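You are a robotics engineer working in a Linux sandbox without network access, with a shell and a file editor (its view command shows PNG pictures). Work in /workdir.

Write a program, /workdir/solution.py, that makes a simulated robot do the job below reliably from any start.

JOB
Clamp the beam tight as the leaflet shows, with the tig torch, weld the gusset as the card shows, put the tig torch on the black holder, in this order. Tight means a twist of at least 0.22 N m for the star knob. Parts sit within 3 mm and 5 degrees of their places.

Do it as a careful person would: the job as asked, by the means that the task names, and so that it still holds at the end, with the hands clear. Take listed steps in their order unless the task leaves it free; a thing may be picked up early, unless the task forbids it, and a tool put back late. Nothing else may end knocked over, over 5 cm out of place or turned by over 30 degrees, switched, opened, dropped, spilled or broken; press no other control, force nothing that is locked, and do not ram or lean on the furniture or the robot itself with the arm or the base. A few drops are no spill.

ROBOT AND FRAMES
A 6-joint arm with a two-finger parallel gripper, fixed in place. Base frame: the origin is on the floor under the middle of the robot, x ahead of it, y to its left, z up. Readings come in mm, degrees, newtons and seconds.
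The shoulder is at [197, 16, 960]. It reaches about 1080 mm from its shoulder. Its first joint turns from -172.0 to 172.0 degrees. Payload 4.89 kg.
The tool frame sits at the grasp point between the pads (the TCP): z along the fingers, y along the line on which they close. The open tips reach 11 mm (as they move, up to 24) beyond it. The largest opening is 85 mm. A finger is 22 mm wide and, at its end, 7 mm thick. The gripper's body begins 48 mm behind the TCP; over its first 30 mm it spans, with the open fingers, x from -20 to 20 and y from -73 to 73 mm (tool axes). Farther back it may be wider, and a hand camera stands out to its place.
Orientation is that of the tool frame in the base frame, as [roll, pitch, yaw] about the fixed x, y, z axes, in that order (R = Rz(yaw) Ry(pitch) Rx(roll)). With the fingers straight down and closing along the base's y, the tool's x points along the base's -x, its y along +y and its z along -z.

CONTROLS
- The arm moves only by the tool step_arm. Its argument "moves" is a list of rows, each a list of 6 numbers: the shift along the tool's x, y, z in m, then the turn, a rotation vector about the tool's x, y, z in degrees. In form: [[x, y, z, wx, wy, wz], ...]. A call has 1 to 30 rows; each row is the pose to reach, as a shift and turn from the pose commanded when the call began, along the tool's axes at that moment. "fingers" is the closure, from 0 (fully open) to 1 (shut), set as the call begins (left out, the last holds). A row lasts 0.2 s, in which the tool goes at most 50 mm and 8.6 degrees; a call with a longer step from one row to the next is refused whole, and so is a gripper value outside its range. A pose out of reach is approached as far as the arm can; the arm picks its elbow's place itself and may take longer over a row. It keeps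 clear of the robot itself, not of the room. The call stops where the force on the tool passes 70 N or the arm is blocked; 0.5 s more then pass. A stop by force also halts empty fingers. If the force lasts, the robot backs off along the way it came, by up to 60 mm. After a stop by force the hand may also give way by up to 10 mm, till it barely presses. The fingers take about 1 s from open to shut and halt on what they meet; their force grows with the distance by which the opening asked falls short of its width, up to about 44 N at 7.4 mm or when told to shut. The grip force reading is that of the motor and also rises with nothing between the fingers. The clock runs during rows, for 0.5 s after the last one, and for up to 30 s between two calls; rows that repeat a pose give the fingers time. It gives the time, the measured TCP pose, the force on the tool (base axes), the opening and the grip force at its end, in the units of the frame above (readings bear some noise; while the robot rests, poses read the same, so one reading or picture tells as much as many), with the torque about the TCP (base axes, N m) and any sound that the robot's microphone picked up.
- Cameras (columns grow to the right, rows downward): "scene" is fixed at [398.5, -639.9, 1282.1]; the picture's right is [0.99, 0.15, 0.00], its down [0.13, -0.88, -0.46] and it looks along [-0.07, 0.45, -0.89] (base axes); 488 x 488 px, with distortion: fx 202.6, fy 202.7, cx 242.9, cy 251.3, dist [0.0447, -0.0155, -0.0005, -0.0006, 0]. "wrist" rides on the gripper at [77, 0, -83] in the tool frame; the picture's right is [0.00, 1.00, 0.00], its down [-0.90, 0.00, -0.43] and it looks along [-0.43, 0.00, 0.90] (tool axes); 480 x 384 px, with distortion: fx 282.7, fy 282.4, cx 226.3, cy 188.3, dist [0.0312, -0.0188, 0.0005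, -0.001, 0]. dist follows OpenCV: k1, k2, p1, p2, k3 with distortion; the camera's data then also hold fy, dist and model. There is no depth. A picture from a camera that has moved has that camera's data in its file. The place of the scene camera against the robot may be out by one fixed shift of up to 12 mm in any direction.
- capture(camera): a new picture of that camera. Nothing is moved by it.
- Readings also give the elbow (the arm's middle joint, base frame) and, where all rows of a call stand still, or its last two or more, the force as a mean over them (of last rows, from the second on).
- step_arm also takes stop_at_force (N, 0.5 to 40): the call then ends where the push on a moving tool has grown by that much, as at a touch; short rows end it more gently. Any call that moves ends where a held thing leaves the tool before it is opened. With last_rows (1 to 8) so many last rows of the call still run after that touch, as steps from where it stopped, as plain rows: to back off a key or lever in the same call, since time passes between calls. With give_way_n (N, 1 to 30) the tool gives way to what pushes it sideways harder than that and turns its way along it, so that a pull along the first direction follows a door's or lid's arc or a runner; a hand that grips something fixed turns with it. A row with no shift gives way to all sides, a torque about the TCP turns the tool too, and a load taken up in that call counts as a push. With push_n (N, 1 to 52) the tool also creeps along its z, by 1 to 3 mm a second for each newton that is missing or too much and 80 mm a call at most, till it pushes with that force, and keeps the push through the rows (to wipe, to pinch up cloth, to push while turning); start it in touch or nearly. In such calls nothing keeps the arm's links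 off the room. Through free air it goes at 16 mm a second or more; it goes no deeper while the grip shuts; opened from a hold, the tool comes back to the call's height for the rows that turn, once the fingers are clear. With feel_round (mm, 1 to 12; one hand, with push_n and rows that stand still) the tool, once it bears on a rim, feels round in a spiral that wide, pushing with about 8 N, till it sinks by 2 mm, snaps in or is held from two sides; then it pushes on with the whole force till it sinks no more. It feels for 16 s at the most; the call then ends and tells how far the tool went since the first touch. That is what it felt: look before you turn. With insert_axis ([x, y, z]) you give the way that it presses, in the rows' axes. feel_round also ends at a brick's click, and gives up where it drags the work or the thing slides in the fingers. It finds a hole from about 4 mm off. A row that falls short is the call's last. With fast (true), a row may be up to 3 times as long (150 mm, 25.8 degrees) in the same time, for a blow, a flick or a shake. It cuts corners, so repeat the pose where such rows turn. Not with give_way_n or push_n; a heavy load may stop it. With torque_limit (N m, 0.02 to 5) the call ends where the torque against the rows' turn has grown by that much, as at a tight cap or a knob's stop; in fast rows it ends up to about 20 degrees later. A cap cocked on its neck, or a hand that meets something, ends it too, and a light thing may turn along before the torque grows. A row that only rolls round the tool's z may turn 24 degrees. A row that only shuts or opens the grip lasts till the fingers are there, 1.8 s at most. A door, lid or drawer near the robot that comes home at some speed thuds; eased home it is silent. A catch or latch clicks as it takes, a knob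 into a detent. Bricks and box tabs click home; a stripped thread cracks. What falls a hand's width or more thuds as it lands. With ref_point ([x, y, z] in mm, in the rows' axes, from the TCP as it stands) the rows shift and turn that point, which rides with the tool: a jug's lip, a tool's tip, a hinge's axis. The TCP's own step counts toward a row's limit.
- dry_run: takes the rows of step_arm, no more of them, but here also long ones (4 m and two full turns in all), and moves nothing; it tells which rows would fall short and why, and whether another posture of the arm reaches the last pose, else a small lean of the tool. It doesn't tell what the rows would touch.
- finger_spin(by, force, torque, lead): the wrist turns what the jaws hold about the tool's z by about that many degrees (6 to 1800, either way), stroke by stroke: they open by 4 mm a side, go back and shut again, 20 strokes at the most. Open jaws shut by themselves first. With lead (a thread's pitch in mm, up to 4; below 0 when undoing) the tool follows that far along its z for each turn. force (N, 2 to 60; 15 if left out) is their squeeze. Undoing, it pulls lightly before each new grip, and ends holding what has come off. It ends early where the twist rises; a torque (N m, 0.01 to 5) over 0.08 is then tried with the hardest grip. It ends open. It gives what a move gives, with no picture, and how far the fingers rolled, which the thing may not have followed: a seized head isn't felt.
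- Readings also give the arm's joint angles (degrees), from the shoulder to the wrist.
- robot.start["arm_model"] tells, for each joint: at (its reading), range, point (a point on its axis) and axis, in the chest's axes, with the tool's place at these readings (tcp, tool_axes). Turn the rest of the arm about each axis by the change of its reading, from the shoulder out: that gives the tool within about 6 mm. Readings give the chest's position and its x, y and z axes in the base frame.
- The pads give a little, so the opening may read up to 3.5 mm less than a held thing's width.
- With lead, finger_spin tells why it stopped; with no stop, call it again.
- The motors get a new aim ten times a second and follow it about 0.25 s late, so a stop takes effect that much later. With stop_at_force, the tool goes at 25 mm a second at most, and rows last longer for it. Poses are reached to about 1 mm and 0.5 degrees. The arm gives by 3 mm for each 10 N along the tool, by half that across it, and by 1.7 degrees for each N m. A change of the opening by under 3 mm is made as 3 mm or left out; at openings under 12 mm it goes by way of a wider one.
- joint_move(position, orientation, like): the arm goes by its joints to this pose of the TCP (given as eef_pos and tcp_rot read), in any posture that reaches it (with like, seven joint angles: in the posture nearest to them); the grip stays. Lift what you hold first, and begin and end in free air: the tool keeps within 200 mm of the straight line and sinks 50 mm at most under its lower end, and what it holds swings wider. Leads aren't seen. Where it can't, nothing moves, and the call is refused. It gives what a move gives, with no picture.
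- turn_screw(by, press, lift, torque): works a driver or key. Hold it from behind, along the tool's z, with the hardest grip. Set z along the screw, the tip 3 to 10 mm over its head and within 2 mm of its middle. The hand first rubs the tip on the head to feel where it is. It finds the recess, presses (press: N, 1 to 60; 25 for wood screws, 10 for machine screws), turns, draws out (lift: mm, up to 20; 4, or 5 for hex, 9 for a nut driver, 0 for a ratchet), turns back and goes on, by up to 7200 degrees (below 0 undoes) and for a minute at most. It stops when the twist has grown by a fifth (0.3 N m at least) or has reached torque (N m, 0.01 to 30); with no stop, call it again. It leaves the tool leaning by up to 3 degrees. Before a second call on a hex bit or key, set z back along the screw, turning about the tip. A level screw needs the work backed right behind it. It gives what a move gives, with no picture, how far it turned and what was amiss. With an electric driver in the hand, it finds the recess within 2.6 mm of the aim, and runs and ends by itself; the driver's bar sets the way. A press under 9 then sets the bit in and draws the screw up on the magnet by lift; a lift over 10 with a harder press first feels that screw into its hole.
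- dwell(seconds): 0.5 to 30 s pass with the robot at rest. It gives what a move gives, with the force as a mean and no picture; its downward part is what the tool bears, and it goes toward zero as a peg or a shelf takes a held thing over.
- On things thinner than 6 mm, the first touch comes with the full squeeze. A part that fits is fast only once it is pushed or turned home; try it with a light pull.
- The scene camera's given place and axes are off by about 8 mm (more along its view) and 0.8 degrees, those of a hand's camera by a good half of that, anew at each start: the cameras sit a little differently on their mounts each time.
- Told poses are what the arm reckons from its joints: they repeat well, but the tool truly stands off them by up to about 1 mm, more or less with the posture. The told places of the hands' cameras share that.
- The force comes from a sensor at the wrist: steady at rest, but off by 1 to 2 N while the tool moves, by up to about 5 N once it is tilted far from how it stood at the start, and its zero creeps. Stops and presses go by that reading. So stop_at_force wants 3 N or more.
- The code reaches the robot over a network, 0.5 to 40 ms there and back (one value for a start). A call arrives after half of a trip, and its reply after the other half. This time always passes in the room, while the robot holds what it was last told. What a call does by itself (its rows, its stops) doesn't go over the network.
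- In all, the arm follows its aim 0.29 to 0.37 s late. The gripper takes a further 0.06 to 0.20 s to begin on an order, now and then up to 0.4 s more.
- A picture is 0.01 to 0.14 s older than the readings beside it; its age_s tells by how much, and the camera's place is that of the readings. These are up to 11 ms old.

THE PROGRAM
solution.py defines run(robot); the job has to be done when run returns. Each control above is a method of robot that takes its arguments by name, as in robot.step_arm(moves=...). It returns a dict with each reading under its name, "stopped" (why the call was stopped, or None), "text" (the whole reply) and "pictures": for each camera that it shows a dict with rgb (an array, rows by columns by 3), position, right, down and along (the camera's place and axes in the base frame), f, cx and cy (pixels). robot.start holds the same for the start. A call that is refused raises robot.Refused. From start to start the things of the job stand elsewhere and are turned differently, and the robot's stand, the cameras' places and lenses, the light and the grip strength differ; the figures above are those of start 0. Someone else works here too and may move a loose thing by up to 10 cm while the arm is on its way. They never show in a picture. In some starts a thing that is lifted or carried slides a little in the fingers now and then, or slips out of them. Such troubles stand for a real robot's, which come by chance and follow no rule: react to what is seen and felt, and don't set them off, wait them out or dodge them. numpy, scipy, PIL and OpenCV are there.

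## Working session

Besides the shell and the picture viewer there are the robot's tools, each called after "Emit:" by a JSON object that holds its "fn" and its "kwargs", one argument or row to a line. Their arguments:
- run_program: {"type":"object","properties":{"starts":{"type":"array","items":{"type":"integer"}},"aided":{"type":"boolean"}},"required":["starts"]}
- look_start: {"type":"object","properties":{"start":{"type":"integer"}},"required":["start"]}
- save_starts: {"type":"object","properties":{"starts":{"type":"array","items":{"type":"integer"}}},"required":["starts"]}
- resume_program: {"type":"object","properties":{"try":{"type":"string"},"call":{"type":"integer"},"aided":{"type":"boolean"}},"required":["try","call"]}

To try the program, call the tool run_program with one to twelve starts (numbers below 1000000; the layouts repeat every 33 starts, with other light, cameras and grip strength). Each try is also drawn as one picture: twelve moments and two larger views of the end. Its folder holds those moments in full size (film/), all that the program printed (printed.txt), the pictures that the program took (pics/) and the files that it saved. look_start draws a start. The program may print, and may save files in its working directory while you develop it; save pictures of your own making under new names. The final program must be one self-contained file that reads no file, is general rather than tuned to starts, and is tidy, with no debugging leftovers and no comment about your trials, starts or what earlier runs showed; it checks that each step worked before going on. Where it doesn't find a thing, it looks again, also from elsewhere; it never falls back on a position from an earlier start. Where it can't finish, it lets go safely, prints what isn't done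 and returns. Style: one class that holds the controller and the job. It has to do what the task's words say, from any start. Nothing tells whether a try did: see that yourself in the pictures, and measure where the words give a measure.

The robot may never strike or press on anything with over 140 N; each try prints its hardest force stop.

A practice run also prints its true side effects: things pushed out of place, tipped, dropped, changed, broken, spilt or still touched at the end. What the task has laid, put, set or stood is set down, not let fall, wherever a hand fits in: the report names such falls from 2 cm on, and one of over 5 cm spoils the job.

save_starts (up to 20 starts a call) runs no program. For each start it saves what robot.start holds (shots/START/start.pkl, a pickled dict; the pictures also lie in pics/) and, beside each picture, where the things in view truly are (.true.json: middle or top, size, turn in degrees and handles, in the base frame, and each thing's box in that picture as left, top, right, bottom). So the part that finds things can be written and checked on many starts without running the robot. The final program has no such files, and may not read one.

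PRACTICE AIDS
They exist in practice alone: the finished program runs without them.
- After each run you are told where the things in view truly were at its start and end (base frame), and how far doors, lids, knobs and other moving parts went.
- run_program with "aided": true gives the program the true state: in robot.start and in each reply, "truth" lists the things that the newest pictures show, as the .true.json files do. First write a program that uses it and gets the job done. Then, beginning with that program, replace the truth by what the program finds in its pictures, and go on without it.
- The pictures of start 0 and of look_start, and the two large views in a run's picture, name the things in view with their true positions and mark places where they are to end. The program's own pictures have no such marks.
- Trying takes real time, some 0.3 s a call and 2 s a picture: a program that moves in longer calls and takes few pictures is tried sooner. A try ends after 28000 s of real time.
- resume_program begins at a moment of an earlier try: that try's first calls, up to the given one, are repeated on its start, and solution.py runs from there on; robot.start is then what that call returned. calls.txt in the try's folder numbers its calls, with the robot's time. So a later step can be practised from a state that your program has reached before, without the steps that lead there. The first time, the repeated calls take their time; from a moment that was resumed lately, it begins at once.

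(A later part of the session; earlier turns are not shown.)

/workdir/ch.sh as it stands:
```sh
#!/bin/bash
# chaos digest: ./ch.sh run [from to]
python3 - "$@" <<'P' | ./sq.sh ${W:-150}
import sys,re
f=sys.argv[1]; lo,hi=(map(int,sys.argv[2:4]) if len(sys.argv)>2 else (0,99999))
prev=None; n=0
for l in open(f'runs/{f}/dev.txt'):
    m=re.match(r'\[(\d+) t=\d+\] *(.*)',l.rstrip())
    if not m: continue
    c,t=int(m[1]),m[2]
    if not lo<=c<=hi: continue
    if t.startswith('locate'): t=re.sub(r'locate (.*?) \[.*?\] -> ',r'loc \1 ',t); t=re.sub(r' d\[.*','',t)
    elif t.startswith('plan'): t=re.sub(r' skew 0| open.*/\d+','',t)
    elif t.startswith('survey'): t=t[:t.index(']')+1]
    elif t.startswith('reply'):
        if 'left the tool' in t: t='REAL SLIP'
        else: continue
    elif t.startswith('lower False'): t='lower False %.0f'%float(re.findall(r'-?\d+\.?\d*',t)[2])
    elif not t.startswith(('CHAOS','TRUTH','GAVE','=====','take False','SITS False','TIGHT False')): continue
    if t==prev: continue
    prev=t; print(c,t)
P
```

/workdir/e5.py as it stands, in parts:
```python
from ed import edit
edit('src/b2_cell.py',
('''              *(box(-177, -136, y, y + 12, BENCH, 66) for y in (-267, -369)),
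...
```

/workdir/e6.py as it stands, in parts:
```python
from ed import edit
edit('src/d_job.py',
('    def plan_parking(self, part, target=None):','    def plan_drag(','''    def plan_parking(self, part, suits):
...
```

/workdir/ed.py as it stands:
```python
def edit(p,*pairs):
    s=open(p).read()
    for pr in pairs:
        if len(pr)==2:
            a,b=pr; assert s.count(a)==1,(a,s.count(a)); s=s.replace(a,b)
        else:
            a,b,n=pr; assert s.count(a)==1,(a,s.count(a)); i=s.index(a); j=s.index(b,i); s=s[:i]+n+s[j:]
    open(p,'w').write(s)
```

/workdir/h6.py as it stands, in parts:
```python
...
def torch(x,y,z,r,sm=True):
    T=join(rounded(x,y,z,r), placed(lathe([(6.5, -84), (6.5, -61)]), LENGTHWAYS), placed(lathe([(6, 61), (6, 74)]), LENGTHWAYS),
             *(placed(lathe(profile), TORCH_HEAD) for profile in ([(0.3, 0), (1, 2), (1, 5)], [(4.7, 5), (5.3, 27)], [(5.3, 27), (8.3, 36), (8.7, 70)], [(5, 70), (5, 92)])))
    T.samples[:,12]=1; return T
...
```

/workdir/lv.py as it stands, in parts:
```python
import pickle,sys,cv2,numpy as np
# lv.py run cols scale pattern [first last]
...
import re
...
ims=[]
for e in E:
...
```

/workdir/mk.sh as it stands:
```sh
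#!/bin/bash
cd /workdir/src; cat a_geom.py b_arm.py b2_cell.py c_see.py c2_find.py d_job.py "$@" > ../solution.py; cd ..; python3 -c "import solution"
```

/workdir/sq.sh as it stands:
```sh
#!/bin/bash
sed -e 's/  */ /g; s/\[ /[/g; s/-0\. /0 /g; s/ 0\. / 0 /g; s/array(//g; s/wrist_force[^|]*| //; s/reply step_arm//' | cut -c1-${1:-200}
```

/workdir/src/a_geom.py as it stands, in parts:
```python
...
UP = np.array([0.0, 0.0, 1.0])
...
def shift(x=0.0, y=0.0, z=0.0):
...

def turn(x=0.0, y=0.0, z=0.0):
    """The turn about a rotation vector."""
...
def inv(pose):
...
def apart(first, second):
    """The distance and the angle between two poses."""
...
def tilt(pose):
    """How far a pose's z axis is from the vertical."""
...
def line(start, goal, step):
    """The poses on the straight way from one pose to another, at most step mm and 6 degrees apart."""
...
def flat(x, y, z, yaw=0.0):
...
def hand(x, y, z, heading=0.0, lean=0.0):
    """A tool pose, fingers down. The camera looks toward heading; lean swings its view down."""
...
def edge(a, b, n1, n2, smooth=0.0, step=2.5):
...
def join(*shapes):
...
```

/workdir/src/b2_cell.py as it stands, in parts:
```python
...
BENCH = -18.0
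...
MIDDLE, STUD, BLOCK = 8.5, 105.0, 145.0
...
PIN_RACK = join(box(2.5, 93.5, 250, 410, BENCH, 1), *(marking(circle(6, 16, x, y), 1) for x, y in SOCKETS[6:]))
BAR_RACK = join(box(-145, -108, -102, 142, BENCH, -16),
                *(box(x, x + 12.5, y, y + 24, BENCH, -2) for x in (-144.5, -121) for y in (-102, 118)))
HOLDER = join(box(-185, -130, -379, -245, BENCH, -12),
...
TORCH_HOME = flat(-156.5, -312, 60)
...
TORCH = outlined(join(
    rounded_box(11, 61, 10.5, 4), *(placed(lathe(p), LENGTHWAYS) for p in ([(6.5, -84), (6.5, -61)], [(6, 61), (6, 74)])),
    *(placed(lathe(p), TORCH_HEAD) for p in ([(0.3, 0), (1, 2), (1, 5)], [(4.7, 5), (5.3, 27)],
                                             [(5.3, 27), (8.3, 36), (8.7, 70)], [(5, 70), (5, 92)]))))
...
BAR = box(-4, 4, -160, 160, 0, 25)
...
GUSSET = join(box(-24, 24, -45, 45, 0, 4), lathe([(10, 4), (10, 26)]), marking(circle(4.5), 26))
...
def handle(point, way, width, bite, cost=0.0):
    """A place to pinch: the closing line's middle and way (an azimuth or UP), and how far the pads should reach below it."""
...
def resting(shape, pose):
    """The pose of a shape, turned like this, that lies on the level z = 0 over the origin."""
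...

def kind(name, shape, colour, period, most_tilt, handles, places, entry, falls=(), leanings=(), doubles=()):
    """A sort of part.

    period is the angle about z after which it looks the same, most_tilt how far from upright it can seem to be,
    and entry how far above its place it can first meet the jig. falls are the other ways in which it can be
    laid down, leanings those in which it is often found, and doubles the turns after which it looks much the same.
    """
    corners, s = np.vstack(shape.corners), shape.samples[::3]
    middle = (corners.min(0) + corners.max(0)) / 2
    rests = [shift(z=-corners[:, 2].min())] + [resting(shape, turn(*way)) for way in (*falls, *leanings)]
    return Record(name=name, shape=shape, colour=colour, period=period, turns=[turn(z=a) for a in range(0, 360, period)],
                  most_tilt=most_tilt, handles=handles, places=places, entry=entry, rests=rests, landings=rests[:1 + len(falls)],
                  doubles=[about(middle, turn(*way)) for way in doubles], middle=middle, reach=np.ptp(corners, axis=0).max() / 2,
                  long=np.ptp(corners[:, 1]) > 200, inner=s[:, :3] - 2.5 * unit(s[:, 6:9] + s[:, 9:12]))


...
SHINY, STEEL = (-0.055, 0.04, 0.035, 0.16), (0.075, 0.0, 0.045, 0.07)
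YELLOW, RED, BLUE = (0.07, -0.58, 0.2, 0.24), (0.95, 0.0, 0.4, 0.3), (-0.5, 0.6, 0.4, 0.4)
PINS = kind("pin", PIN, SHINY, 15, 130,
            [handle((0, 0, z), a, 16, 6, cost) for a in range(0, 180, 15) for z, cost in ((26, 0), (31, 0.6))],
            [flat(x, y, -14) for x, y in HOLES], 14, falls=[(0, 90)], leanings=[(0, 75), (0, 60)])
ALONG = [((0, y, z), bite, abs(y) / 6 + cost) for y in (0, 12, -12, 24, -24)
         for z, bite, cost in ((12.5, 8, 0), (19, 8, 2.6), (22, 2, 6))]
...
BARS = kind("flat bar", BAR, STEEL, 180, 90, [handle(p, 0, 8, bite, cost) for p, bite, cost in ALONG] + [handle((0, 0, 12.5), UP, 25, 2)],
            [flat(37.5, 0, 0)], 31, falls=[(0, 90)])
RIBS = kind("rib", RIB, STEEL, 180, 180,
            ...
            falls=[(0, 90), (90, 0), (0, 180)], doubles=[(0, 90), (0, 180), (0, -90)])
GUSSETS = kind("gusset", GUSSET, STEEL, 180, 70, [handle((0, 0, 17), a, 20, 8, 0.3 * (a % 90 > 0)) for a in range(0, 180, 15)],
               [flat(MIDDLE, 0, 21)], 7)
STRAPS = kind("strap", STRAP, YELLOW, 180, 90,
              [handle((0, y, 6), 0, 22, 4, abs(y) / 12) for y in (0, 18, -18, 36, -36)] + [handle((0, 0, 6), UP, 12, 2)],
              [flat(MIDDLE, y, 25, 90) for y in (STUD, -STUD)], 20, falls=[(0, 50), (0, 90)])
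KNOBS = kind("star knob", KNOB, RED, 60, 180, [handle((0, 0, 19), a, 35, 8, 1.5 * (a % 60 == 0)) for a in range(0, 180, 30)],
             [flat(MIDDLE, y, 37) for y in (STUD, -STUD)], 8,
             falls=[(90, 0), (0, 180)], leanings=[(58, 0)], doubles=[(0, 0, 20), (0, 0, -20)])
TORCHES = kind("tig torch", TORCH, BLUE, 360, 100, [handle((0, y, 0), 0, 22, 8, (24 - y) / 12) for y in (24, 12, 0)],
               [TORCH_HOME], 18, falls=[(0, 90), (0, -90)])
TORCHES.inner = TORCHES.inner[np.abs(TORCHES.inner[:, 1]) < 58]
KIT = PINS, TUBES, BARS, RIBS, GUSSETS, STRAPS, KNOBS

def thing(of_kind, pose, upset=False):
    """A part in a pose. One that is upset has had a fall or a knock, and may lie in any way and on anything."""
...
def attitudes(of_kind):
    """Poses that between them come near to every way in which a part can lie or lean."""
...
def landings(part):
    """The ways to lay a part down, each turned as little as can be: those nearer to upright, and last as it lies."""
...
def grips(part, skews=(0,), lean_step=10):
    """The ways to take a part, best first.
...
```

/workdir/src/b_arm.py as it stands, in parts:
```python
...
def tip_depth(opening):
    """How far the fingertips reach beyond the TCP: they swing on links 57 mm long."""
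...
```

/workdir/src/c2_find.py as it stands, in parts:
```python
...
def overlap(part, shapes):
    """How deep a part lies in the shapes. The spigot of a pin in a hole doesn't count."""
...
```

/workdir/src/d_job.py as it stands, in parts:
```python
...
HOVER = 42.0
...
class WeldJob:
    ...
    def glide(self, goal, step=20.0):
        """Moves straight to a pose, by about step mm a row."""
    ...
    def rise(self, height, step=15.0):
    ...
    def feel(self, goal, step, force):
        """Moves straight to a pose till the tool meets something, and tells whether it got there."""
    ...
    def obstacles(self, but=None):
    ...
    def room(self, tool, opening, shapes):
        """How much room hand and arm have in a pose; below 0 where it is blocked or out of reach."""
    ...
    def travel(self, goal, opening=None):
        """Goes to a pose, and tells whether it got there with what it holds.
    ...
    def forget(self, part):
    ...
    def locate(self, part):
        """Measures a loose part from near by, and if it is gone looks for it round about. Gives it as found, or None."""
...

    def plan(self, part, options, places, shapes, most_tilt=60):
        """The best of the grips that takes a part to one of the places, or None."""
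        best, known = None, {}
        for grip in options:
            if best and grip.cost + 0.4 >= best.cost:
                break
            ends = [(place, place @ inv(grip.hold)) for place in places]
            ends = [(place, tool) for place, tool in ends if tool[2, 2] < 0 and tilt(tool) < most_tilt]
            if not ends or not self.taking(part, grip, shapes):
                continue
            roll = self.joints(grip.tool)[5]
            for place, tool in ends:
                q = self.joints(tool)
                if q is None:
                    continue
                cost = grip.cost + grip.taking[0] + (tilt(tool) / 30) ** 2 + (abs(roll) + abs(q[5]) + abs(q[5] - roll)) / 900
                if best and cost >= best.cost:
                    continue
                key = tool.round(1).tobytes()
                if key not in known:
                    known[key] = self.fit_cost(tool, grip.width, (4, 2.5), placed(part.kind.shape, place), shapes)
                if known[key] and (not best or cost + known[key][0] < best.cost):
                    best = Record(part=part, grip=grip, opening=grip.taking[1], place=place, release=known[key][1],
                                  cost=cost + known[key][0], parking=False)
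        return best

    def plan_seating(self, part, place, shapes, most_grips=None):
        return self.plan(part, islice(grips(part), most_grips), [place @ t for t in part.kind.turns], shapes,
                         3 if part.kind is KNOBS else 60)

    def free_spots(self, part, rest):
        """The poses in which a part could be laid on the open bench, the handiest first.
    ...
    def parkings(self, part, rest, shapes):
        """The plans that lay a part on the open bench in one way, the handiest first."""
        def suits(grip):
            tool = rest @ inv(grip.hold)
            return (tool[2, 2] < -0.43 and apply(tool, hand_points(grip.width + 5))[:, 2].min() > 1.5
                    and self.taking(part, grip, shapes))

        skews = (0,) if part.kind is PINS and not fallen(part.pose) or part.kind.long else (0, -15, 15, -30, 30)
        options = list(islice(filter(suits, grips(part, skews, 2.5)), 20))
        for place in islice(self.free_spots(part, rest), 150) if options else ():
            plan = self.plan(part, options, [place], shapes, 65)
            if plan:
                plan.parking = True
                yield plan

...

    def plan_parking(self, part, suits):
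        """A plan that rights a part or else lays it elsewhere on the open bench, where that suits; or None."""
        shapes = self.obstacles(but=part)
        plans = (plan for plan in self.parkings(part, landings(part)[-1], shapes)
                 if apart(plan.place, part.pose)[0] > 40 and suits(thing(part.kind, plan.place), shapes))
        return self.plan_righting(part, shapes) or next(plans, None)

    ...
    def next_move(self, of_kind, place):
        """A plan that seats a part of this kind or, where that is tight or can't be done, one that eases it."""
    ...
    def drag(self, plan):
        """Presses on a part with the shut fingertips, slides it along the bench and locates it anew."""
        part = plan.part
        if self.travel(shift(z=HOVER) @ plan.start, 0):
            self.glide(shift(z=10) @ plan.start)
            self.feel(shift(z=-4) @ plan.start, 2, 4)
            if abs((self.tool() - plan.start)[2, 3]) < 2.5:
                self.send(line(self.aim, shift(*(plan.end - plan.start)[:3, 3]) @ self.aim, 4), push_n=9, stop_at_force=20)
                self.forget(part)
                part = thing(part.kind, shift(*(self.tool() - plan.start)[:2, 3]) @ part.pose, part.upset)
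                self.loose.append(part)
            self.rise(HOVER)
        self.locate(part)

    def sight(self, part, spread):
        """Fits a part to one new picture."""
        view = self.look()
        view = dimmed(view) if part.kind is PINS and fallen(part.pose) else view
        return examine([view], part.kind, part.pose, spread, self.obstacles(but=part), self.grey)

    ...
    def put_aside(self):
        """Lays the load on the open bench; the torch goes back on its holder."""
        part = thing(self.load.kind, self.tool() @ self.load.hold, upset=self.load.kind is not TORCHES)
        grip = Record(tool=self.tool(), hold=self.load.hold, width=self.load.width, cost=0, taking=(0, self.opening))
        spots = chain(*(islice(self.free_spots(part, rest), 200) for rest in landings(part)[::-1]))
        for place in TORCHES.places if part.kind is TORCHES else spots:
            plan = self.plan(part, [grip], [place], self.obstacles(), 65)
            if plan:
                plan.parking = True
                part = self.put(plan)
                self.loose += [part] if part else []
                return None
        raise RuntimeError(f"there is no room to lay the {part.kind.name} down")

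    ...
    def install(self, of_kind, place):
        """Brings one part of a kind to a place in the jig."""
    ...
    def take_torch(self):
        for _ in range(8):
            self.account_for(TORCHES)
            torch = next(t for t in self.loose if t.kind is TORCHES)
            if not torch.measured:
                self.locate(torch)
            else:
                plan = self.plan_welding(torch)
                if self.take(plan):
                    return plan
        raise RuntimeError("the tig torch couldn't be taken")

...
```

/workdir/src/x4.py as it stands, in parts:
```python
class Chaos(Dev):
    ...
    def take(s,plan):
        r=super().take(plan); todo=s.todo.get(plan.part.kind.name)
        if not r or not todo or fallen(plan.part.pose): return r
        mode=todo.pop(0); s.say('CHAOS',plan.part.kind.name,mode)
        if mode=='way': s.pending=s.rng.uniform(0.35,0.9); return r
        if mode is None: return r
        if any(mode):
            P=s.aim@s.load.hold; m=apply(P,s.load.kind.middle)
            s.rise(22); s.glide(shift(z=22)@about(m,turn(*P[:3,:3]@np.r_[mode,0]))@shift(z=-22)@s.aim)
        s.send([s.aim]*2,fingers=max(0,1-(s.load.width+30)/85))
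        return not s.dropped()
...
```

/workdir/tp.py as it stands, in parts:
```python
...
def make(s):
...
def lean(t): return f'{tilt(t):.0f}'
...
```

```bash
cd /workdir && ./ch.sh 026_start112 | sed -n '1,200p' | awk '/===== gusset/{f=1} f' | cut -c1-170 | head -70
```

```text
280 ===== gusset [8.5 0 ]
280 plan gusset [-126. 254.5 -18. 76.6 0 ] c0.4 lean 0/0 0s
289 REAL SLIP
300 loc gusset WIDE upset [[-125.7, 255.4, -18. , 76.4, 0 ])]
300 plan gusset [-125.7 255.4 -18. 76.4 0 ] c0.4 lean 0/0 0s
308 loc gusset m1 upset [[-125.8, 255.4, -18. , 76.5, 0 ])]
308 plan gusset [-125.8 255.4 -18. 76.5 0 ] c0.4 lean 0/0 0s
317 REAL SLIP
335 loc gusset WIDE upset [[-118.3, 160.6, 3.1, 57.4, 0 ])]
335 plan gusset [-118.3 160.6 3.1 57.4 0 ] c0.4 lean 0/0 0s
343 loc gusset m1 upset [[-118.1, 160.5, 3.5, 57.6, 0 ])]
343 plan gusset [-118.1 160.5 3.5 57.6 0 ] c0.4 lean 0/0 0s
361 loc gusset m2 upset [[-118.1, 160.6, 3.2, 57.6, 0 ])]
361 take False 85.2
361 plan gusset [-118.1 160.6 3.2 57.6 0 ] c0.2 lean 0/0 0s
378 loc gusset m3 upset [[-118.2, 160.5, 3.5, 57.6, 0 ])]
378 take False 85.2
378 plan gusset [-118.2 160.5 3.5 57.6 0 ] c0.3 lean 0/0 0s
395 loc gusset m4 upset [[-118. , 160.6, 3.3, 57.6, 0 ])]
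395 take False 85.2
395 plan gusset [-118. 160.6 3.3 57.6 0 ] c0.2 lean 0/0 0s
412 loc gusset m5 upset [[-118.1, 160.6, 3.5, 57.6, 0 ])]
412 take False 85.2
412 plan gusset [-118.1 160.6 3.5 57.6 0 ] c0.4 lean 0/0 0s
429 loc gusset m6 upset [[-118.1, 160.5, 3.4, 57.6, 0 ])]
429 take False 85.2
429 plan gusset [-118.1 160.5 3.4 57.6 0 ] c0.6 lean 0/0 0s
446 loc gusset m7 upset [[-118.1, 160.5, 3.3, 57.5, 0 ])]
446 take False 85.2
446 plan gusset [-118.1 160.5 3.3 57.5 0 ] c0.4 lean 0/0 0s
463 loc gusset m8 upset [[-118.1, 160.5, 3.3, 57.6, 0 ])]
463 take False 85.2
463 plan gusset [-118.1 160.5 3.3 57.6 0 ] c0.6 lean 0/0 0s
480 loc gusset m9 upset [[-118.2, 160.6, 3.6, 57.7, 0 ])]
480 take False 85.2
480 plan gusset [-118.2 160.6 3.6 57.7 0 ] c0.4 lean 0/0 0s
497 loc gusset m10 upset [[-118.1, 160.5, 3.3, 57.6, 0 ])]
497 take False 85.2
497 plan gusset [-118.1 160.5 3.3 57.6 0 ] c0.6 lean 0/0 0s
514 loc gusset m11 upset [[-118. , 160.5, 3.5, 57.6, 0 ])]
514 take False 85.2
514 plan gusset [-118. 160.5 3.5 57.6 0 ] c0.6 lean 0/0 0s
531 loc gusset m12 upset [[-118.1, 160.6, 3.2, 57.6, 0 ])]
531 take False 85.2
531 plan gusset [-118.1 160.6 3.2 57.6 0 ] c0.5 lean 0/0 0s
548 loc gusset m13 upset [[-118.1, 160.5, 3.4, 57.5, 0 ])]
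548 take False 84.8
548 plan gusset [-118.1 160.5 3.4 57.5 0 ] c0.5 lean 0/0 0s
565 loc gusset m14 upset [[-118. , 160.7, 3.2, 57.6, 0 ])]
565 take False 85.2
565 plan gusset [-118. 160.7 3.2 57.6 0 ] c0.6 lean 0/0 0s
582 loc gusset m15 upset [[-118.1, 160.6, 3.2, 57.6, 0 ])]
582 take False 85.2
582 plan gusset [-118.1 160.6 3.2 57.6 0 ] c0.6 lean 10/10 0s
599 loc gusset m16 upset [[-118. , 160.5, 3.4, 57.5, 0 ])]
599 take False 84.8
599 plan gusset [-118. 160.5 3.4 57.5 0 ] c0.6 lean 10/10 0s
616 loc gusset m17 upset [[-118. , 160.6, 3.3, 57.6, 0 ])]
616 take False 85.2
616 plan gusset [-118. 160.6 3.3 57.6 0 ] c0.6 lean 10/10 0s
633 loc gusset m18 upset [[-118. , 160.6, 3.3, 57.6, 0 ])]
633 take False 85.2
633 plan gusset [-118. 160.6 3.3 57.6 0 ] c0.6 lean 10/10 0s
650 loc gusset m19 upset [[-118.1, 160.7, 3.2, 57.6, 0 ])]
650 take False 85.2
650 plan gusset [-118.1 160.7 3.2 57.6 0 ] c0.8 lean 10/10 0s
667 loc gusset m20 upset [[-118. , 160.5, 3.5, 57.6, 0 ])]
667 take False 85.2
667 plan gusset [-118. 160.5 3.5 57.6 0 ] c0.7 lean 10/10 1s
684 loc gusset m21 upset [[-118. , 160.5, 3.2, 57.6, 0 ])]
```

```bash
cd /workdir && export OMP_NUM_THREADS=1 && sed -n '/^\[308 /,/^\[361 /p' runs/026_start112/dev.txt | cut -c1-200 | awk '/\]  \. /{n++; if(n>8) next} !/\]  \. /{n=0} 1' | head -70; python3 lv.py runs/026_start112 4 0.8 "loc gus" 319 343
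```

```text
[308 t=570]  .     gusset [-126.  255.   -5.] 0 76 0.69 0.46 723 -21.2 True
[308 t=570]  .     gusset [-126.  255.   -5.] 0 76 0.69 0.46 723 11.0 0
[308 t=570]  .     gusset [-126.  255.   -5.] 0 -104 0.71 0.46 723 11.3 0
[308 t=570]  .     gusset [-126.  255.   -5.] 1 76 0.70 0.46 723 11.3 0
[308 t=570]  .     gusset [-126.  255.   -5.] 0 76 0.70 0.46 723 11.3 0
[308 t=570]  .     gusset [-145.  260.   -5.] 0 76 0.31 0.69 703 3.8 0
[308 t=570]  .     gusset [-124.  262.    2.] 23 77 0.33 0.44 687 8.8 0
[308 t=570]  .     gusset [-121.  273.   12.] 57 76 0.32 0.44 606 1.8 0
[308 t=570] locate gusset [-125.7  255.4  -18.    76.4    0. ] -> m1 upset [array([-125.8,  255.4,  -18. ,   76.5,    0. ])] d[-0.  -0.5 -0.   0.  -0.   0. ] sup 0.32 col 0.44 seen 606
[308 t=570] plan  gusset [-125.8  255.4  -18.    76.5    0. ] c0.4 lean 0/0 skew 0 open 34/28 0s
[311 t=588]   hover gusset d[ 0.1 -0.1  0.   0.   0.   0.1] sup 0.78 col 0.47 seen 148
[315 t=593]   grasped sup 0.76 n 48 w 20.0 true [-1.2  0.  -0.4] tilt 0/0
[316 t=594]   take True 20.0 hold dev [-0.2  0.  -0.4 -0.  -0.   0. ]
[317 t=594]    reply step_arm eef_pos: [561.2, -520.2, 852.6] | tcp_rot: [-180.0, -0.1, -99.2] | wrist_force: [0.4, 0.6, 0.1] | width: 0.0 | stopped in row 9: the held thing left the tool; the command
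[335 t=642]  .     gusset [-118.  161.   16.] 0 57 0.46 0.89 694 -2.1 True
[335 t=642]  .     gusset [-118.  161.   16.] 0 57 0.46 0.89 693 10.8 0
[335 t=642]  .     gusset [-119.  161.   16.] 1 -123 0.47 0.89 713 10.9 0
[335 t=642]  .     gusset [-119.  161.   16.] 1 57 0.47 0.89 713 10.9 0
[335 t=642]  .     gusset [-119.  161.   16.] 1 57 0.47 0.89 713 10.9 0
[335 t=642]  .     gusset [-119.  161.   16.] 1 57 0.47 0.89 714 10.9 0
[335 t=642]  .     gusset [-119.  161.   16.] 1 57 0.47 0.89 713 10.9 0
[335 t=642]  .     gusset [-119.  161.   16.] 1 57 0.47 0.89 714 10.9 0
[335 t=642] locate gusset [-37.6 128.7  44.3  35.8   0.1] -> WIDE upset [array([-118.3,  160.6,    3.1,   57.4,    0. ])] d[-0.3 -0.4  0.7  0.2 -0.8  0.9] sup 0.14 col 0.54 seen 458
[335 t=642] plan  gusset [-118.3  160.6    3.1   57.4    0. ] c0.4 lean 0/0 skew 0 open 34/28 0s
[343 t=687]  .     gusset [-118.  161.   17.] 0 58 0.48 0.87 615 -2.5 True
[343 t=687]  .     gusset [-118.  161.   16.] 0 58 0.48 0.87 614 10.9 0
[343 t=687]  .     gusset [-118.  161.   16.] 1 58 0.49 0.87 612 11.0 0
[343 t=687]  .     gusset [-118.  161.   16.] 1 58 0.49 0.87 614 11.0 0
[343 t=687]  .     gusset [-118.  161.   17.] 1 58 0.49 0.87 615 11.0 0
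[343 t=687]  .     gusset [-118.  161.   17.] 1 -122 0.49 0.87 614 11.0 0
[343 t=687]  .     gusset [-118.  161.   16.] 1 58 0.49 0.87 613 11.0 0
[343 t=687]  .     gusset [-118.  161.   17.] 1 -122 0.49 0.87 615 11.0 0
[343 t=687] locate gusset [-118.3  160.6    3.1   57.4    0. ] -> m1 upset [array([-118.1,  160.5,    3.5,   57.6,    0. ])] d[-0.9  0.3  0.2  0.2  2.6  0.7] sup 0.16 col 0.71 seen 600
[343 t=687] plan  gusset [-118.1  160.5    3.5   57.6    0. ] c0.4 lean 0/0 skew 0 open 34/28 0s
[346 t=709]   hover gusset d[ 0.2  0.2  0.   0.   0.  -0.2] sup 0.42 col 0.93 seen 146
[361 t=738]  .     gusset [-118.  161.   16.] 0 58 0.48 0.86 613 -2.2 True
```

View /workdir/v/a.png

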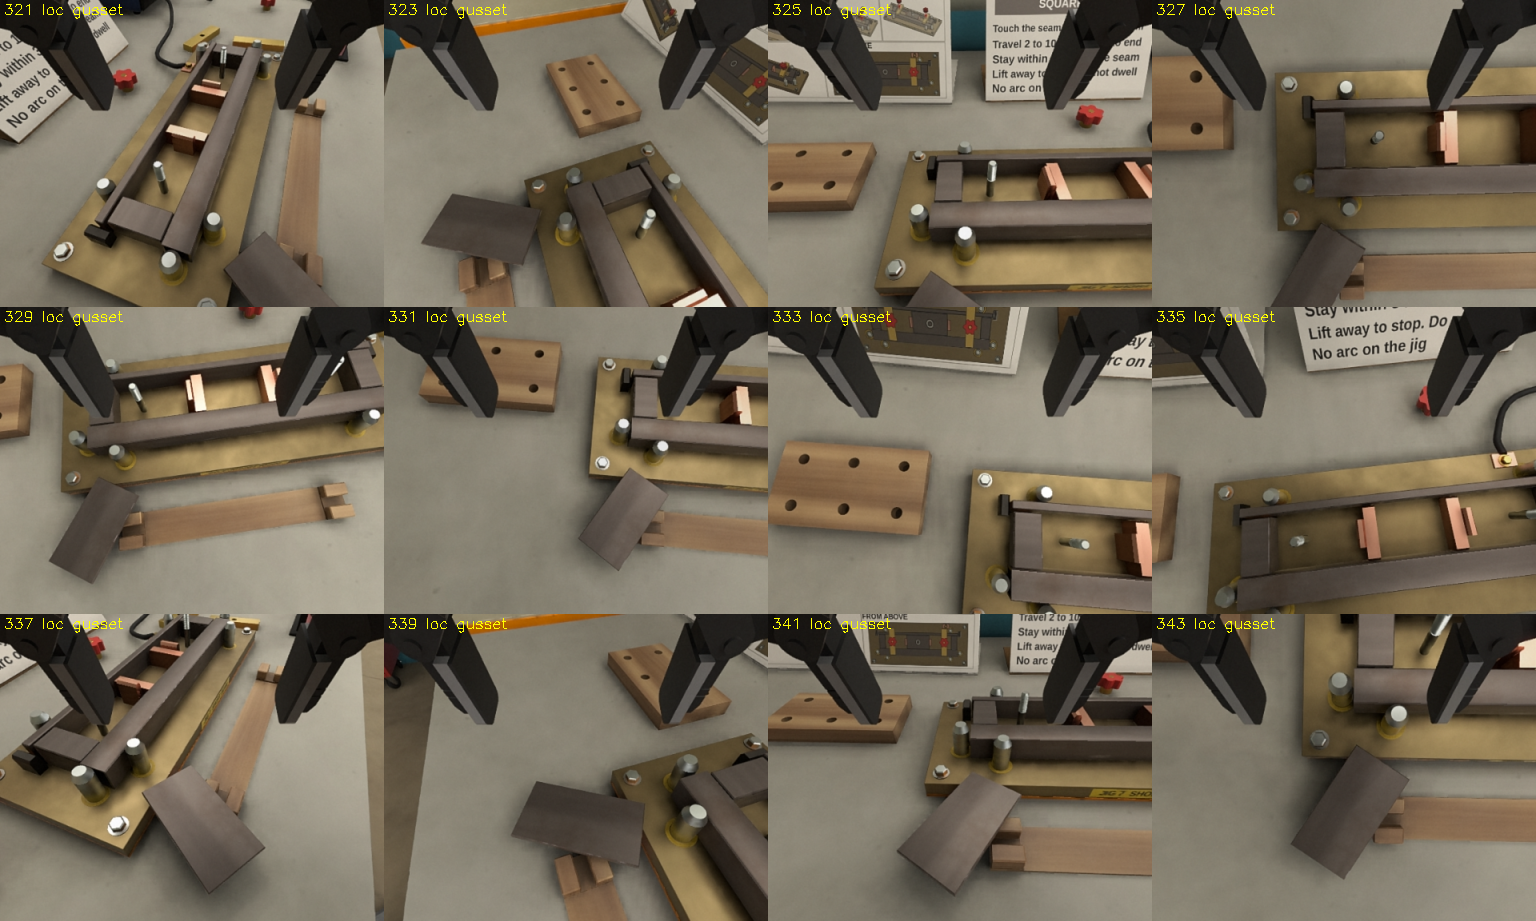

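```bash
cd /workdir && export OMP_NUM_THREADS=1
cp -r src src_bak2; cat > e7.py <<'E'
from ed import edit
edit('src/b2_cell.py',
("def kind(name, shape, colour, period, most_tilt, handles, places, entry, falls=(), leanings=(), doubles=()):",
 "def kind(name, shape, colour, period, most_tilt, handles, places, entry, falls=(), leanings=(), doubles=(), props=()):"),
('''    laid down, leanings those in which it is often found, and doubles the turns after which it looks much the same.
''','''    laid down, leanings those in which it is often found, and doubles the turns after which it looks much the same.
    props are poses on a fixture that help a fallen part up again.
'''),
("most_tilt=most_tilt, handles=handles, places=places, entry=entry,","most_tilt=most_tilt, handles=handles, places=places, entry=entry, props=props,"),
('''for z, cost in ((26, 0), (31, 0.6))],
''','''for z, cost in ((26, 0), (31, 0.6))]
            + [handle((0, y, 22.5), UP, 45, 6, 2) for y in (0, 6, -6)],
'''),
("            [flat(37.5, 0, 0)], 31, falls=[(0, 90)])","""            [flat(37.5, 0, 0)], 31, falls=[(0, 90)],
            props=[flat(RACK_SIDE - 4.5, 20, -2, yaw) @ resting(BAR, turn(y=roll)) for yaw in (0, 180) for roll in (90, -90)])"""),
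("BAR_RACK = join(","RACK_SIDE = -144.5\nBAR_RACK = join("),
("for x in (-144.5, -121) for y","for x in (RACK_SIDE, -121) for y"),
('GUSSETS = kind(','STRAPS = kind(','''GUSSETS = kind("gusset", GUSSET, STEEL, 180, 180,
               [handle((0, 0, 17), a, 20, 8, 0.3 * (a % 90 > 0)) for a in range(0, 180, 15)]
               + [handle((0, y, 2), 0, 48, 8, cost) for y, cost in ((32, 3), (-32, 3), (0, 4))]
               + [handle((x, y, 2), UP, 4, 6, 3) for x in (15, -15) for y in (24, -24)],
               [flat(MIDDLE, 0, 21)], 7, falls=[(0, 50), (68, 0), (0, 122.5), (0, 180)], leanings=[(148, 0)])
'''),
('TORCHES = kind(','TORCHES.inner','''TORCHES = kind("tig torch", TORCH, BLUE, 360, 100,
               [handle((0, y, 0), way, width, 8, (24 - y) / 12) for way, width in ((0, 22), (UP, 21)) for y in (24, 12, 0)],
               [TORCH_HOME], 18, falls=[(0, 90), (0, -90)], props=[shift(z=8) @ TORCH_HOME @ turn(y=roll) for roll in (35, -35)])
'''))
edit('src/d_job.py',
('''    def plan(self, part, options, places, shapes, most_tilt=60):
        """The best of the grips that takes a part to one of the places, or None."""
        best, known = None, {}
''','''    def plan(self, part, options, places, shapes, parking=False):
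        """The best of the grips that takes a part to one of the places, or None. parking: it isn't to stay there."""
        best, known, most_tilt = None, {}, 65 if parking else 3 if part.kind is KNOBS else 60
'''),
("cost=cost + known[key][0], parking=False)","cost=cost + known[key][0], parking=parking)"),
('''[place @ t for t in part.kind.turns], shapes,
                         3 if part.kind is KNOBS else 60)''','''[place @ t for t in part.kind.turns], shapes)'''),
('''        for place in islice(self.free_spots(part, rest), 150) if options else ():''','    def plan_parking(','''        spots = islice(self.free_spots(part, rest), 150 if options else 0)
        return filter(None, (self.plan(part, options, [place], shapes, parking=True) for place in spots))

    def plan_righting(self, part, shapes):
        """A plan that lays a fallen part down nearer to upright, or None."""
        if part.kind.props and tilt(part.pose) > 45:
            props = [pose for pose in part.kind.props if overlap(thing(part.kind, pose), shapes[len(self.fixed):]) < -12]
            return self.plan(part, grips(part), props, shapes, parking=True)
        return next((plan for rest in landings(part)[:-1] for plan in self.parkings(part, rest, shapes)), None)

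'''),
('''            plan = self.plan(part, [grip], [place], self.obstacles(), 65)
            if plan:
                plan.parking = True
''','''            plan = self.plan(part, [grip], [place], self.obstacles(), parking=True)
            if plan:
'''),
('''    def sight(self, part, spread):''','''    def stand_up(self, bar):
        """Pushes the foot of a bar that leans on the side of its rack, till it stands on edge."""
        starts = [hand(RACK_SIDE - 44, bar.pose[1, 3], BENCH + 2 + tip_depth(0), heading) for heading in (0, 180)]
        start = next((pose for pose in starts if self.room(pose, 0, self.obstacles(but=bar)) > 2), None)
        if start is not None and self.travel(shift(z=HOVER) @ start, 0):
            if self.feel(start, 4, 5):
                self.feel(shift(x=27) @ start, 2, 20)
                self.glide(shift(x=-8) @ self.aim, 4)
            self.rise(HOVER)

    def sight(self, part, spread):'''),
('''                self.loose.append(part)
                self.locate(part)
        raise''','''                self.loose.append(part)
                if any(part.pose is pose for pose in BARS.props):
                    self.stand_up(part)
                self.locate(part)
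        raise'''),
('''                self.locate(torch)
            else:
''','''                self.locate(torch)
            elif (apart(torch.pose, TORCH_HOME) > (5, 8)).any():
                self.install(TORCHES, TORCH_HOME)
                self.loose.append(self.seated.pop())
            else:
'''))
E
python3 e7.py; cat > w16.py <<'E'
from tp import *
for s in (13,6,9):
  j=make(s)
  j.loose=[t for t in j.loose if t.kind in(STRAPS,KNOBS,TORCHES)]
  for k in KIT[:2]: j.seated+=[thing(k,p) for p in k.places]
  base=list(j.loose)
  for k,way,xy,yaw in ((BARS,(0,90),(-190,30),10),(GUSSETS,(0,180),(-118,160),57),(GUSSETS,(0,122.5),(-150,250),20),(GUSSETS,(148,0),(-150,250),100),(TORCHES,(0,90),(-190,-100),10),(TORCHES,(0,-90),(-190,-100),10),(STRAPS,(0,90),(-150,250),20),(PINS,(0,90),(-85,-150),90)):
    t=thing(k,flat(*xy,BENCH,yaw)@resting(k.shape,turn(*way)),True)
    j.loose=[u for u in base if u.kind is not k]+[t]; o=[]
    if k is PINS: j.seated=[]
    for _ in range(4):
        t0=time.time(); p=j.next_move(k,k.places[0])
        if p is None: o.append('NONE'); break
        o.append(f'{"PARK" if p.parking else "seat"} {p.part.kind.name[:3]} w{p.grip.width} ->{p.place[:2,3].round()} t{np.degrees(np.arccos(p.place[2,2])):.0f} c{p.cost:.1f} l{lean(p.grip.tool)}/{lean(p.place@inv(p.grip.hold))} {time.time()-t0:.0f}s')
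        if not p.parking or p.place[2,2]>0.2 and k is not PINS or k is BARS: break
        j.forget(p.part); j.loose.append(thing(p.part.kind,p.place,True))
    print(s,k.name,way,' | '.join(o),flush=True)
print({k.name:len(attitudes(k)) for k in KIT})
E
python3 w16.py | ./sq.sh 250; python3 tf.py 3 026_start112:343:close | cut -c1-200
```

```text
13 flat bar (0, 90) PARK fla w25 ->[-162. 20.] t90 c0.3 l0/0 0s
13 gusset (0, 180) PARK gus w48 ->[-175. 257.] t68 c10.1 l50/62 28s
13 gusset (0, 122.5) PARK gus w4 ->[-185. 261.] t50 c7.9 l33/40 22s
13 gusset (148, 0) PARK gus w48 ->[-185. 259.] t68 c6.6 l35/45 14s
13 tig torch (0, 90) PARK tig w21 ->[-156. -312.] t35 c5.3 l20/57 4s
13 tig torch (0, -90) PARK tig w21 ->[-156. -312.] t35 c6.2 l30/60 1s
13 strap (0, 90) NONE
13 pin (0, 90) PARK pin w45 ->[-161. -179.] t90 c2.5 l2/3 2s | seat pin w16 ->[50. 130.] t0 c7.2 l40/50 1s
6 flat bar (0, 90) PARK fla w25 ->[-162. 20.] t90 c0.3 l0/0 0s
6 gusset (0, 180) PARK gus w48 ->[-120. 320.] t180 c3.1 l0/0 67s | PARK gus w48 ->[-118. 315.] t68 c10.1 l52/60 22s
6 gusset (0, 122.5) PARK gus w4 ->[-155. 318.] t50 c7.8 l33/40 25s
6 gusset (148, 0) PARK gus w48 ->[-154. 316.] t68 c6.9 l32/48 15s
6 tig torch (0, 90) PARK tig w21 ->[-156. -312.] t35 c4.2 l0/55 4s
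6 tig torch (0, -90) PARK tig w21 ->[-156. -312.] t35 c5.1 l20/57 2s
6 strap (0, 90) NONE
6 pin (0, 90) PARK pin w45 ->[-161. -179.] t90 c2.5 l2/3 2s | seat pin w16 ->[50. 130.] t0 c7.0 l50/40 1s
9 flat bar (0, 90) PARK fla w25 ->[-162. 20.] t90 c0.3 l0/0 0s
9 gusset (0, 180) PARK gus w48 ->[-175. 257.] t68 c10.1 l52/60 23s
9 gusset (0, 122.5) PARK gus w4 ->[-185. 261.] t50 c7.9 l33/40 18s
9 gusset (148, 0) PARK gus w48 ->[-185. 259.] t68 c6.6 l40/40 16s
9 tig torch (0, 90) PARK tig w21 ->[-156. -312.] t35 c4.3 l0/55 3s
9 tig torch (0, -90) PARK tig w21 ->[-156. -312.] t35 c3.5 l0/55 1s
9 strap (0, 90) NONE
9 pin (0, 90) PARK sta w35 ->[-30. -250.] t0 c1.8 l5/5 10s | PARK pin w45 ->[-161. -179.] t90 c2.4 l2/3 2s | seat pin w16 ->[50. 130.] t0 c6.9 l50/40 1s
{'pin': 7, 'square tube': 30, 'flat bar': 39, 'rib': 76, 'gusset': 163, 'strap': 42, 'star knob': 17}
start112 343 close 4 gusset true [([-119.0, 161.0, -5.0], 180)] found [([-118.0, 161.0, -6.0], 179)] 0.70 0.87 416 13s
    [-118.  161.   -6.] 179 58 0.70 0.87 416 -2.8 True
    [-118.  161.   -6.] 179 58 0.70 0.87 416 11.0 0
    [-118.  161.   -6.] 179 58 0.70 0.87 416 11.0 0
```

```bash
cd /workdir && export OMP_NUM_THREADS=1 && cat > e8.py <<'E'
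from ed import edit
edit('src/b2_cell.py',
("+ [handle((0, 0, 6), UP, 12, 2)],","+ [handle((x, 0, 6), UP, 12, 4) for x in (0, 6, -6)],"))
edit('src/x4.py',
('''        if any(mode):
''','''        if mode=='spin':
            s.rise(75)
            for a in s.rng.permutation([88,-88,80,-80]).tolist()+[70,-70]:
                g=s.aim@turn(y=a)
                if all(s.room(p,s.opening,s.obstacles())>5 for p in line(s.aim,g,20)): s.glide(g); break
        elif any(mode):
'''))
E
python3 e8.py; cat > src/x5.py <<'E'
SEED=1; SKIP=['pin','rib','star knob']
PLAN={'flat bar':[(0,48)],'gusset':['spin'],'strap':[(0,62)],'tig torch':['way']}
E
sed -i 's/^  for k,way,xy,yaw in (.*/  for k,way,xy,yaw in ((STRAPS,(0,90),(-150,250),20),):/' w16.py; python3 w16.py | ./sq.sh 250; ./mk.sh dev.py x4.py x5.py
```

```text
13 strap (0, 90) PARK str w12 ->[-184. 258.] t50 c1.9 l0/40 1s
6 strap (0, 90) PARK str w12 ->[-154. 318.] t50 c1.9 l0/40 1s
9 strap (0, 90) PARK str w12 ->[-185. 261.] t50 c2.0 l0/40 1s
{'pin': 7, 'square tube': 30, 'flat bar': 39, 'rib': 76, 'gusset': 163, 'strap': 42, 'star knob': 17}
```

Emit:
{"fn": "run_program", "kwargs": {
  "starts": [6,9,13,17,19,25],
  "aided": true
}}

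```text
start 6: the simulator could not run this start; take another

start 9: the simulator could not run this start; take another

start 13: the program ran to its end; ended at 1141 s after 523 calls; force stops 0; side effects: none; picture: runs/027_start13/film.png
truly, at the start (base frame, mm): locating pin middle [683.0, -367.0, 762.0], turned 84.0 degrees; locating pin middle [808.0, -316.0, 762.0], turned 169.0 degrees; locating pin middle [611.0, -753.0, 762.0], turned 91.0 degrees; locating pin middle [674.0, -627.0, 762.0], turned -45.0 degrees; locating pin middle [710.0, -259.0, 762.0], turned 162.0 degrees; locating pin middle [831.0, -352.0, 748.0], turned 137.0 degrees; short square tube middle [315.0, -516.0, 752.0], turned 42.0 degrees; flat bar middle [403.0, -561.0, 754.0], turned -122.0 degrees; channel rib middle [630.0, -213.0, 752.0], turned 9.0 degrees; channel rib middle [668.0, -299.0, 752.0], turned 159.0 degrees; gusset middle [587.0, -368.0, 753.0], turned 122.0 degrees; clamp strap middle [302.0, -800.0, 746.0], turned 51.0 degrees; clamp strap middle [388.0, -868.0, 746.0], turned -61.0 degrees; star knob middle [180.0, -940.0, 752.0], turned -8.0 degrees; star knob middle [564.0, -779.0, 752.0], turned 166.0 degrees; tig torch middle [175.0, -737.0, 805.0], turned -135.0 degrees
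truly, at the end (base frame, mm): locating pin middle [683.0, -367.0, 762.0], turned 84.0 degrees; locating pin middle [808.0, -316.0, 762.0], turned 169.0 degrees; locating pin middle [611.0, -753.0, 762.0], turned 91.0 degrees; locating pin middle [674.0, -627.0, 762.0], turned -45.0 degrees; locating pin middle [710.0, -259.0, 762.0], turned 162.0 degrees; short square tube middle [484.0, -608.0, 770.0], turned 45.0 degrees; flat bar middle [523.0, -664.0, 770.0], turned -135.0 degrees; channel rib middle [630.0, -213.0, 752.0], turned 9.0 degrees; channel rib middle [668.0, -299.0, 752.0], turned 159.0 degrees; gusset middle [503.0, -644.0, 792.0], turned 45.0 degrees; clamp strap middle [428.0, -718.0, 789.0], turned 45.0 degrees; clamp strap middle [577.0, -570.0, 789.0], turned 45.0 degrees; star knob middle [99.0, -1004.0, 752.0], turned -142.0 degrees; star knob middle [564.0, -779.0, 752.0], turned 166.0 degrees; tig torch middle [175.0, -737.0, 805.0], turned -136.0 degrees; black holder top [177.0, -735.0, 760.0], turned 45.0 degrees
The flat bar slipped out of the fingers.
The gusset slipped out of the fingers.
The strap slipped out of the fingers.
The tig torch slipped out of the fingers.
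The beam is clamped, the gusset is welded and the tig torch is on its holder.

start 17: the program did not end by itself; ended at 433 s after 211 calls; force stops 0; side effects: none; picture: runs/027_start17/film.png
truly, at the start (base frame, mm): locating pin middle [462.0, -178.0, 762.0], turned 59.0 degrees; locating pin middle [500.0, -226.0, 762.0], turned 149.0 degrees; locating pin middle [782.0, -181.0, 762.0], turned 141.0 degrees; locating pin middle [434.0, -222.0, 762.0], turned 132.0 degrees; locating pin middle [481.0, -142.0, 762.0], turned 14.0 degrees; locating pin middle [533.0, -382.0, 764.0], turned 95.0 degrees; short square tube middle [472.0, -452.0, 752.0], turned -86.0 degrees; flat bar middle [429.0, -476.0, 752.0], turned -90.0 degrees; channel rib middle [536.0, -83.0, 752.0], turned -39.0 degrees; channel rib middle [683.0, 75.0, 752.0], turned 64.0 degrees; gusset middle [525.0, 46.0, 753.0], turned -7.0 degrees; clamp strap middle [800.0, -459.0, 746.0], turned -155.0 degrees; clamp strap middle [615.0, -725.0, 746.0], turned 134.0 degrees; star knob middle [714.0, -745.0, 752.0], turned 99.0 degrees; star knob middle [406.0, -815.0, 752.0], turned -70.0 degrees; tig torch middle [495.0, -747.0, 805.0], turned -90.0 degrees
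truly, at the end (base frame, mm): locating pin middle [462.0, -178.0, 762.0], turned 59.0 degrees; locating pin middle [500.0, -226.0, 762.0], turned 149.0 degrees; locating pin middle [782.0, -181.0, 762.0], turned 141.0 degrees; locating pin middle [434.0, -222.0, 762.0], turned 132.0 degrees; locating pin middle [481.0, -142.0, 762.0], turned 14.0 degrees; locating pin middle [533.0, -382.0, 764.0], turned 95.0 degrees; short square tube middle [623.0, -450.0, 770.0], turned -90.0 degrees; flat bar middle [689.0, -450.0, 770.0], turned -90.0 degrees; channel rib middle [536.0, -83.0, 752.0], turned -39.0 degrees; channel rib middle [683.0, 75.0, 752.0], turned 64.0 degrees; gusset middle [181.0, -40.0, 60.0], turned -94.0 degrees; clamp strap middle [800.0, -459.0, 746.0], turned -155.0 degrees; clamp strap middle [615.0, -725.0, 746.0], turned 134.0 degrees; star knob middle [714.0, -745.0, 752.0], turned 99.0 degrees; star knob middle [406.0, -815.0, 752.0], turned -70.0 degrees; tig torch middle [495.0, -747.0, 805.0], turned -90.0 degrees
The flat bar slipped out of the fingers.
The gusset slipped out of the fingers.

start 19: the program ran to its end; ended at 817 s after 390 calls; force stops 0; side effects: none; picture: runs/027_start19/film.png
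truly, at the start (base frame, mm): locating pin middle [792.0, -187.0, 762.0], turned -160.0 degrees; locating pin middle [527.0, -34.0, 762.0], turned -170.0 degrees; locating pin middle [462.0, 177.0, 762.0], turned 156.0 degrees; locating pin middle [712.0, 244.0, 762.0], turned -138.0 degrees; locating pin middle [790.0, -10.0, 762.0], turned -145.0 degrees; locating pin middle [797.0, 41.0, 762.0], turned 102.0 degrees; short square tube middle [458.0, -229.0, 752.0], turned -97.0 degrees; flat bar middle [525.0, -230.0, 756.0], turned -90.0 degrees; channel rib middle [624.0, 219.0, 752.0], turned 59.0 degrees; channel rib middle [608.0, 16.0, 752.0], turned 166.0 degrees; gusset middle [480.0, 71.0, 753.0], turned -175.0 degrees; clamp strap middle [592.0, -512.0, 746.0], turned -108.0 degrees; clamp strap middle [698.0, -500.0, 746.0], turned 42.0 degrees; star knob middle [790.0, -341.0, 752.0], turned -11.0 degrees; tig torch middle [495.0, -547.0, 805.0], turned -90.0 degrees; black holder top [495.0, -545.0, 760.0], turned 90.0 degrees
truly, at the end (base frame, mm): locating pin middle [792.0, -187.0, 762.0], turned -160.0 degrees; locating pin middle [591.0, 100.0, 762.0], turned -170.0 degrees; locating pin middle [462.0, 177.0, 762.0], turned 156.0 degrees; locating pin middle [712.0, 244.0, 762.0], turned -138.0 degrees; locating pin middle [790.0, -10.0, 762.0], turned -145.0 degrees; locating pin middle [797.0, 41.0, 762.0], turned 102.0 degrees; short square tube middle [622.0, -250.0, 770.0], turned -90.0 degrees; flat bar middle [557.0, -230.0, 744.0], turned -90.0 degrees; channel rib middle [624.0, 219.0, 752.0], turned 59.0 degrees; channel rib middle [608.0, 16.0, 752.0], turned 166.0 degrees; gusset middle [659.0, -250.0, 792.0], turned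 -90.0 degrees; clamp strap middle [660.0, -355.0, 785.0], turned -90.0 degrees; clamp strap middle [660.0, -145.0, 785.0], turned 91.0 degrees; star knob middle [790.0, -341.0, 752.0], turned -11.0 degrees; tig torch middle [494.0, -547.0, 805.0], turned -90.0 degrees; black holder top [495.0, -545.0, 760.0], turned 90.0 degrees
The flat bar slipped out of the fingers.
The gusset slipped out of the fingers.
The strap slipped out of the fingers.
The tig torch slipped out of the fingers.
The beam is clamped, the gusset is welded and the tig torch is on its holder.

start 25: the simulator could not run this start; take another
```

```bash
cd /workdir; free -m; ls runs | grep 027; for r in runs/027_*; do echo $r; ls $r; tail -3 $r/printed.txt; tail -3 $r/calls.txt | cut -c1-200; tail -3 $r/dev.txt | cut -c1-200; done; dmesg 2>/dev/null | tail -5
```

```text
               total        used        free      shared  buff/cache   available
Mem:            3984         348        3645          13         221        3636
Swap:              0           0           0
027_start13
027_start17
027_start19
027_start25
027_start6
027_start9
runs/027_start13
calls.txt
dev.txt
film
film.png
log.pkl
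pics
printed.txt
solution.py
states.pkl
The strap slipped out of the fingers.
The tig torch slipped out of the fingers.
The beam is clamped, the gusset is welded and the tig torch is on its holder.
521 1138.0 s capture
522 1139.0 s step_arm
523 1141.1 s step_arm
[513 t=1127]    felt at [0.2 0.1 3.8] F [-0.1  0.6  0.6] T [ 8.  1. -4.]
[513 t=1127]   lower True [ 0.2  0.1 -0.2  0.1 -0.1 -0. ]
[516 t=1130]   sits tig torch d[-0.3  0.2  0.   0.   0.  -0.9] sup 0.62 col 0.86 seen 199
runs/027_start17
calls.txt
dev.txt
film
film.png
pics
printed.txt
solution.py
The flat bar slipped out of the fingers.
The gusset slipped out of the fingers.
209 431.3 s capture
210 433.4 s step_arm
211 433.4 s capture
[151 t=302]    reply step_arm eef_pos: [525.4, 46.6, 880.2] | tcp_rot: [178.2, -79.9, 174.9] | wrist_force: [-1.4, 2.6, 2.2] | mean force: [-1.81, 2.48, 1.79] | width: 49.9 | heard: thud, thud
[169 t=356] locate gusset [-158.2  499.8   26.4   83.1   79.9] -> WIDE upset [] d[-1.2  0.1 -2.   3.4 -3.4 -1.1] sup 0.08 col 0.04 seen 478
[169 t=356]    TRUTH [] est None
runs/027_start19
calls.txt
dev.txt
film
film.png
log.pkl
pics
printed.txt
solution.py
states.pkl
The strap slipped out of the fingers.
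The tig torch slipped out of the fingers.
The beam is clamped, the gusset is welded and the tig torch is on its holder.
388 813.9 s capture
389 814.8 s step_arm
390 816.9 s step_arm
[380 t=803]    felt at [0.1 0.1 4. ] F [0.  1.1 1. ] T [-17.   4.  -5.]
[380 t=803]   lower True [ 0.1  0.1 -0.1  0.1 -0.1  0.1]
[383 t=806]   sits tig torch d[-0.9  1.   0.   0.   0.  -0.2] sup 0.62 col 0.88 seen 202
runs/027_start25
dev.txt
pics
printed.txt
solution.py
The flat bar slipped out of the fingers.
The gusset slipped out of the fingers.
[153 t=310]    reply step_arm eef_pos: [333.7, 655.3, 920.4] | tcp_rot: [179.1, 79.8, -31.6] | wrist_force: [2.7, 3.6, 1.0] | width: 50.5 | heard: thud
[171 t=365] locate gusset [-109.9  459.2   27.    14.2   79.9] -> WIDE upset [] d[-0.7  1.5  1.1  0.7  0.3 -1. ] sup 0.09 col 0.34 seen 103
[171 t=365]    TRUTH [] est None
runs/027_start6
dev.txt
pics
printed.txt
solution.py
The flat bar slipped out of the fingers.
The gusset slipped out of the fingers.
[170 t=365]    TRUTH [] est None
[212 t=444] survey missing [] [('gusset', array([100.7, 423.9,   4.3,   4.3, 122.6]))] 2229
[212 t=444] plan PARK [ -24.6  500.4    0.4 -175.7   50. ] gusset [100.7 423.9   4.3   4.3 122.6] c7.9 lean 33/40 skew 0 open 18/14 12s
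runs/027_start9
dev.txt
pics
printed.txt
solution.py
The flat bar slipped out of the fingers.
The gusset slipped out of the fingers.
[171 t=356]    TRUTH [] est None
[213 t=432] survey missing [] [] 2163
[213 t=432] plan PARK [-150.   380.     8.   -78.2  180. ] gusset [-100.   167.6    8.   -78.2  180. ] c4.0 lean 0/0 skew 0 open 62/56 70stail: cannot open 'runs/027_start25/calls.txt' for reading: No such file or directory
tail: cannot open 'runs/027_start6/calls.txt' for reading: No such file or directory
tail: cannot open 'runs/027_start9/calls.txt' for reading: No such file or directory
```

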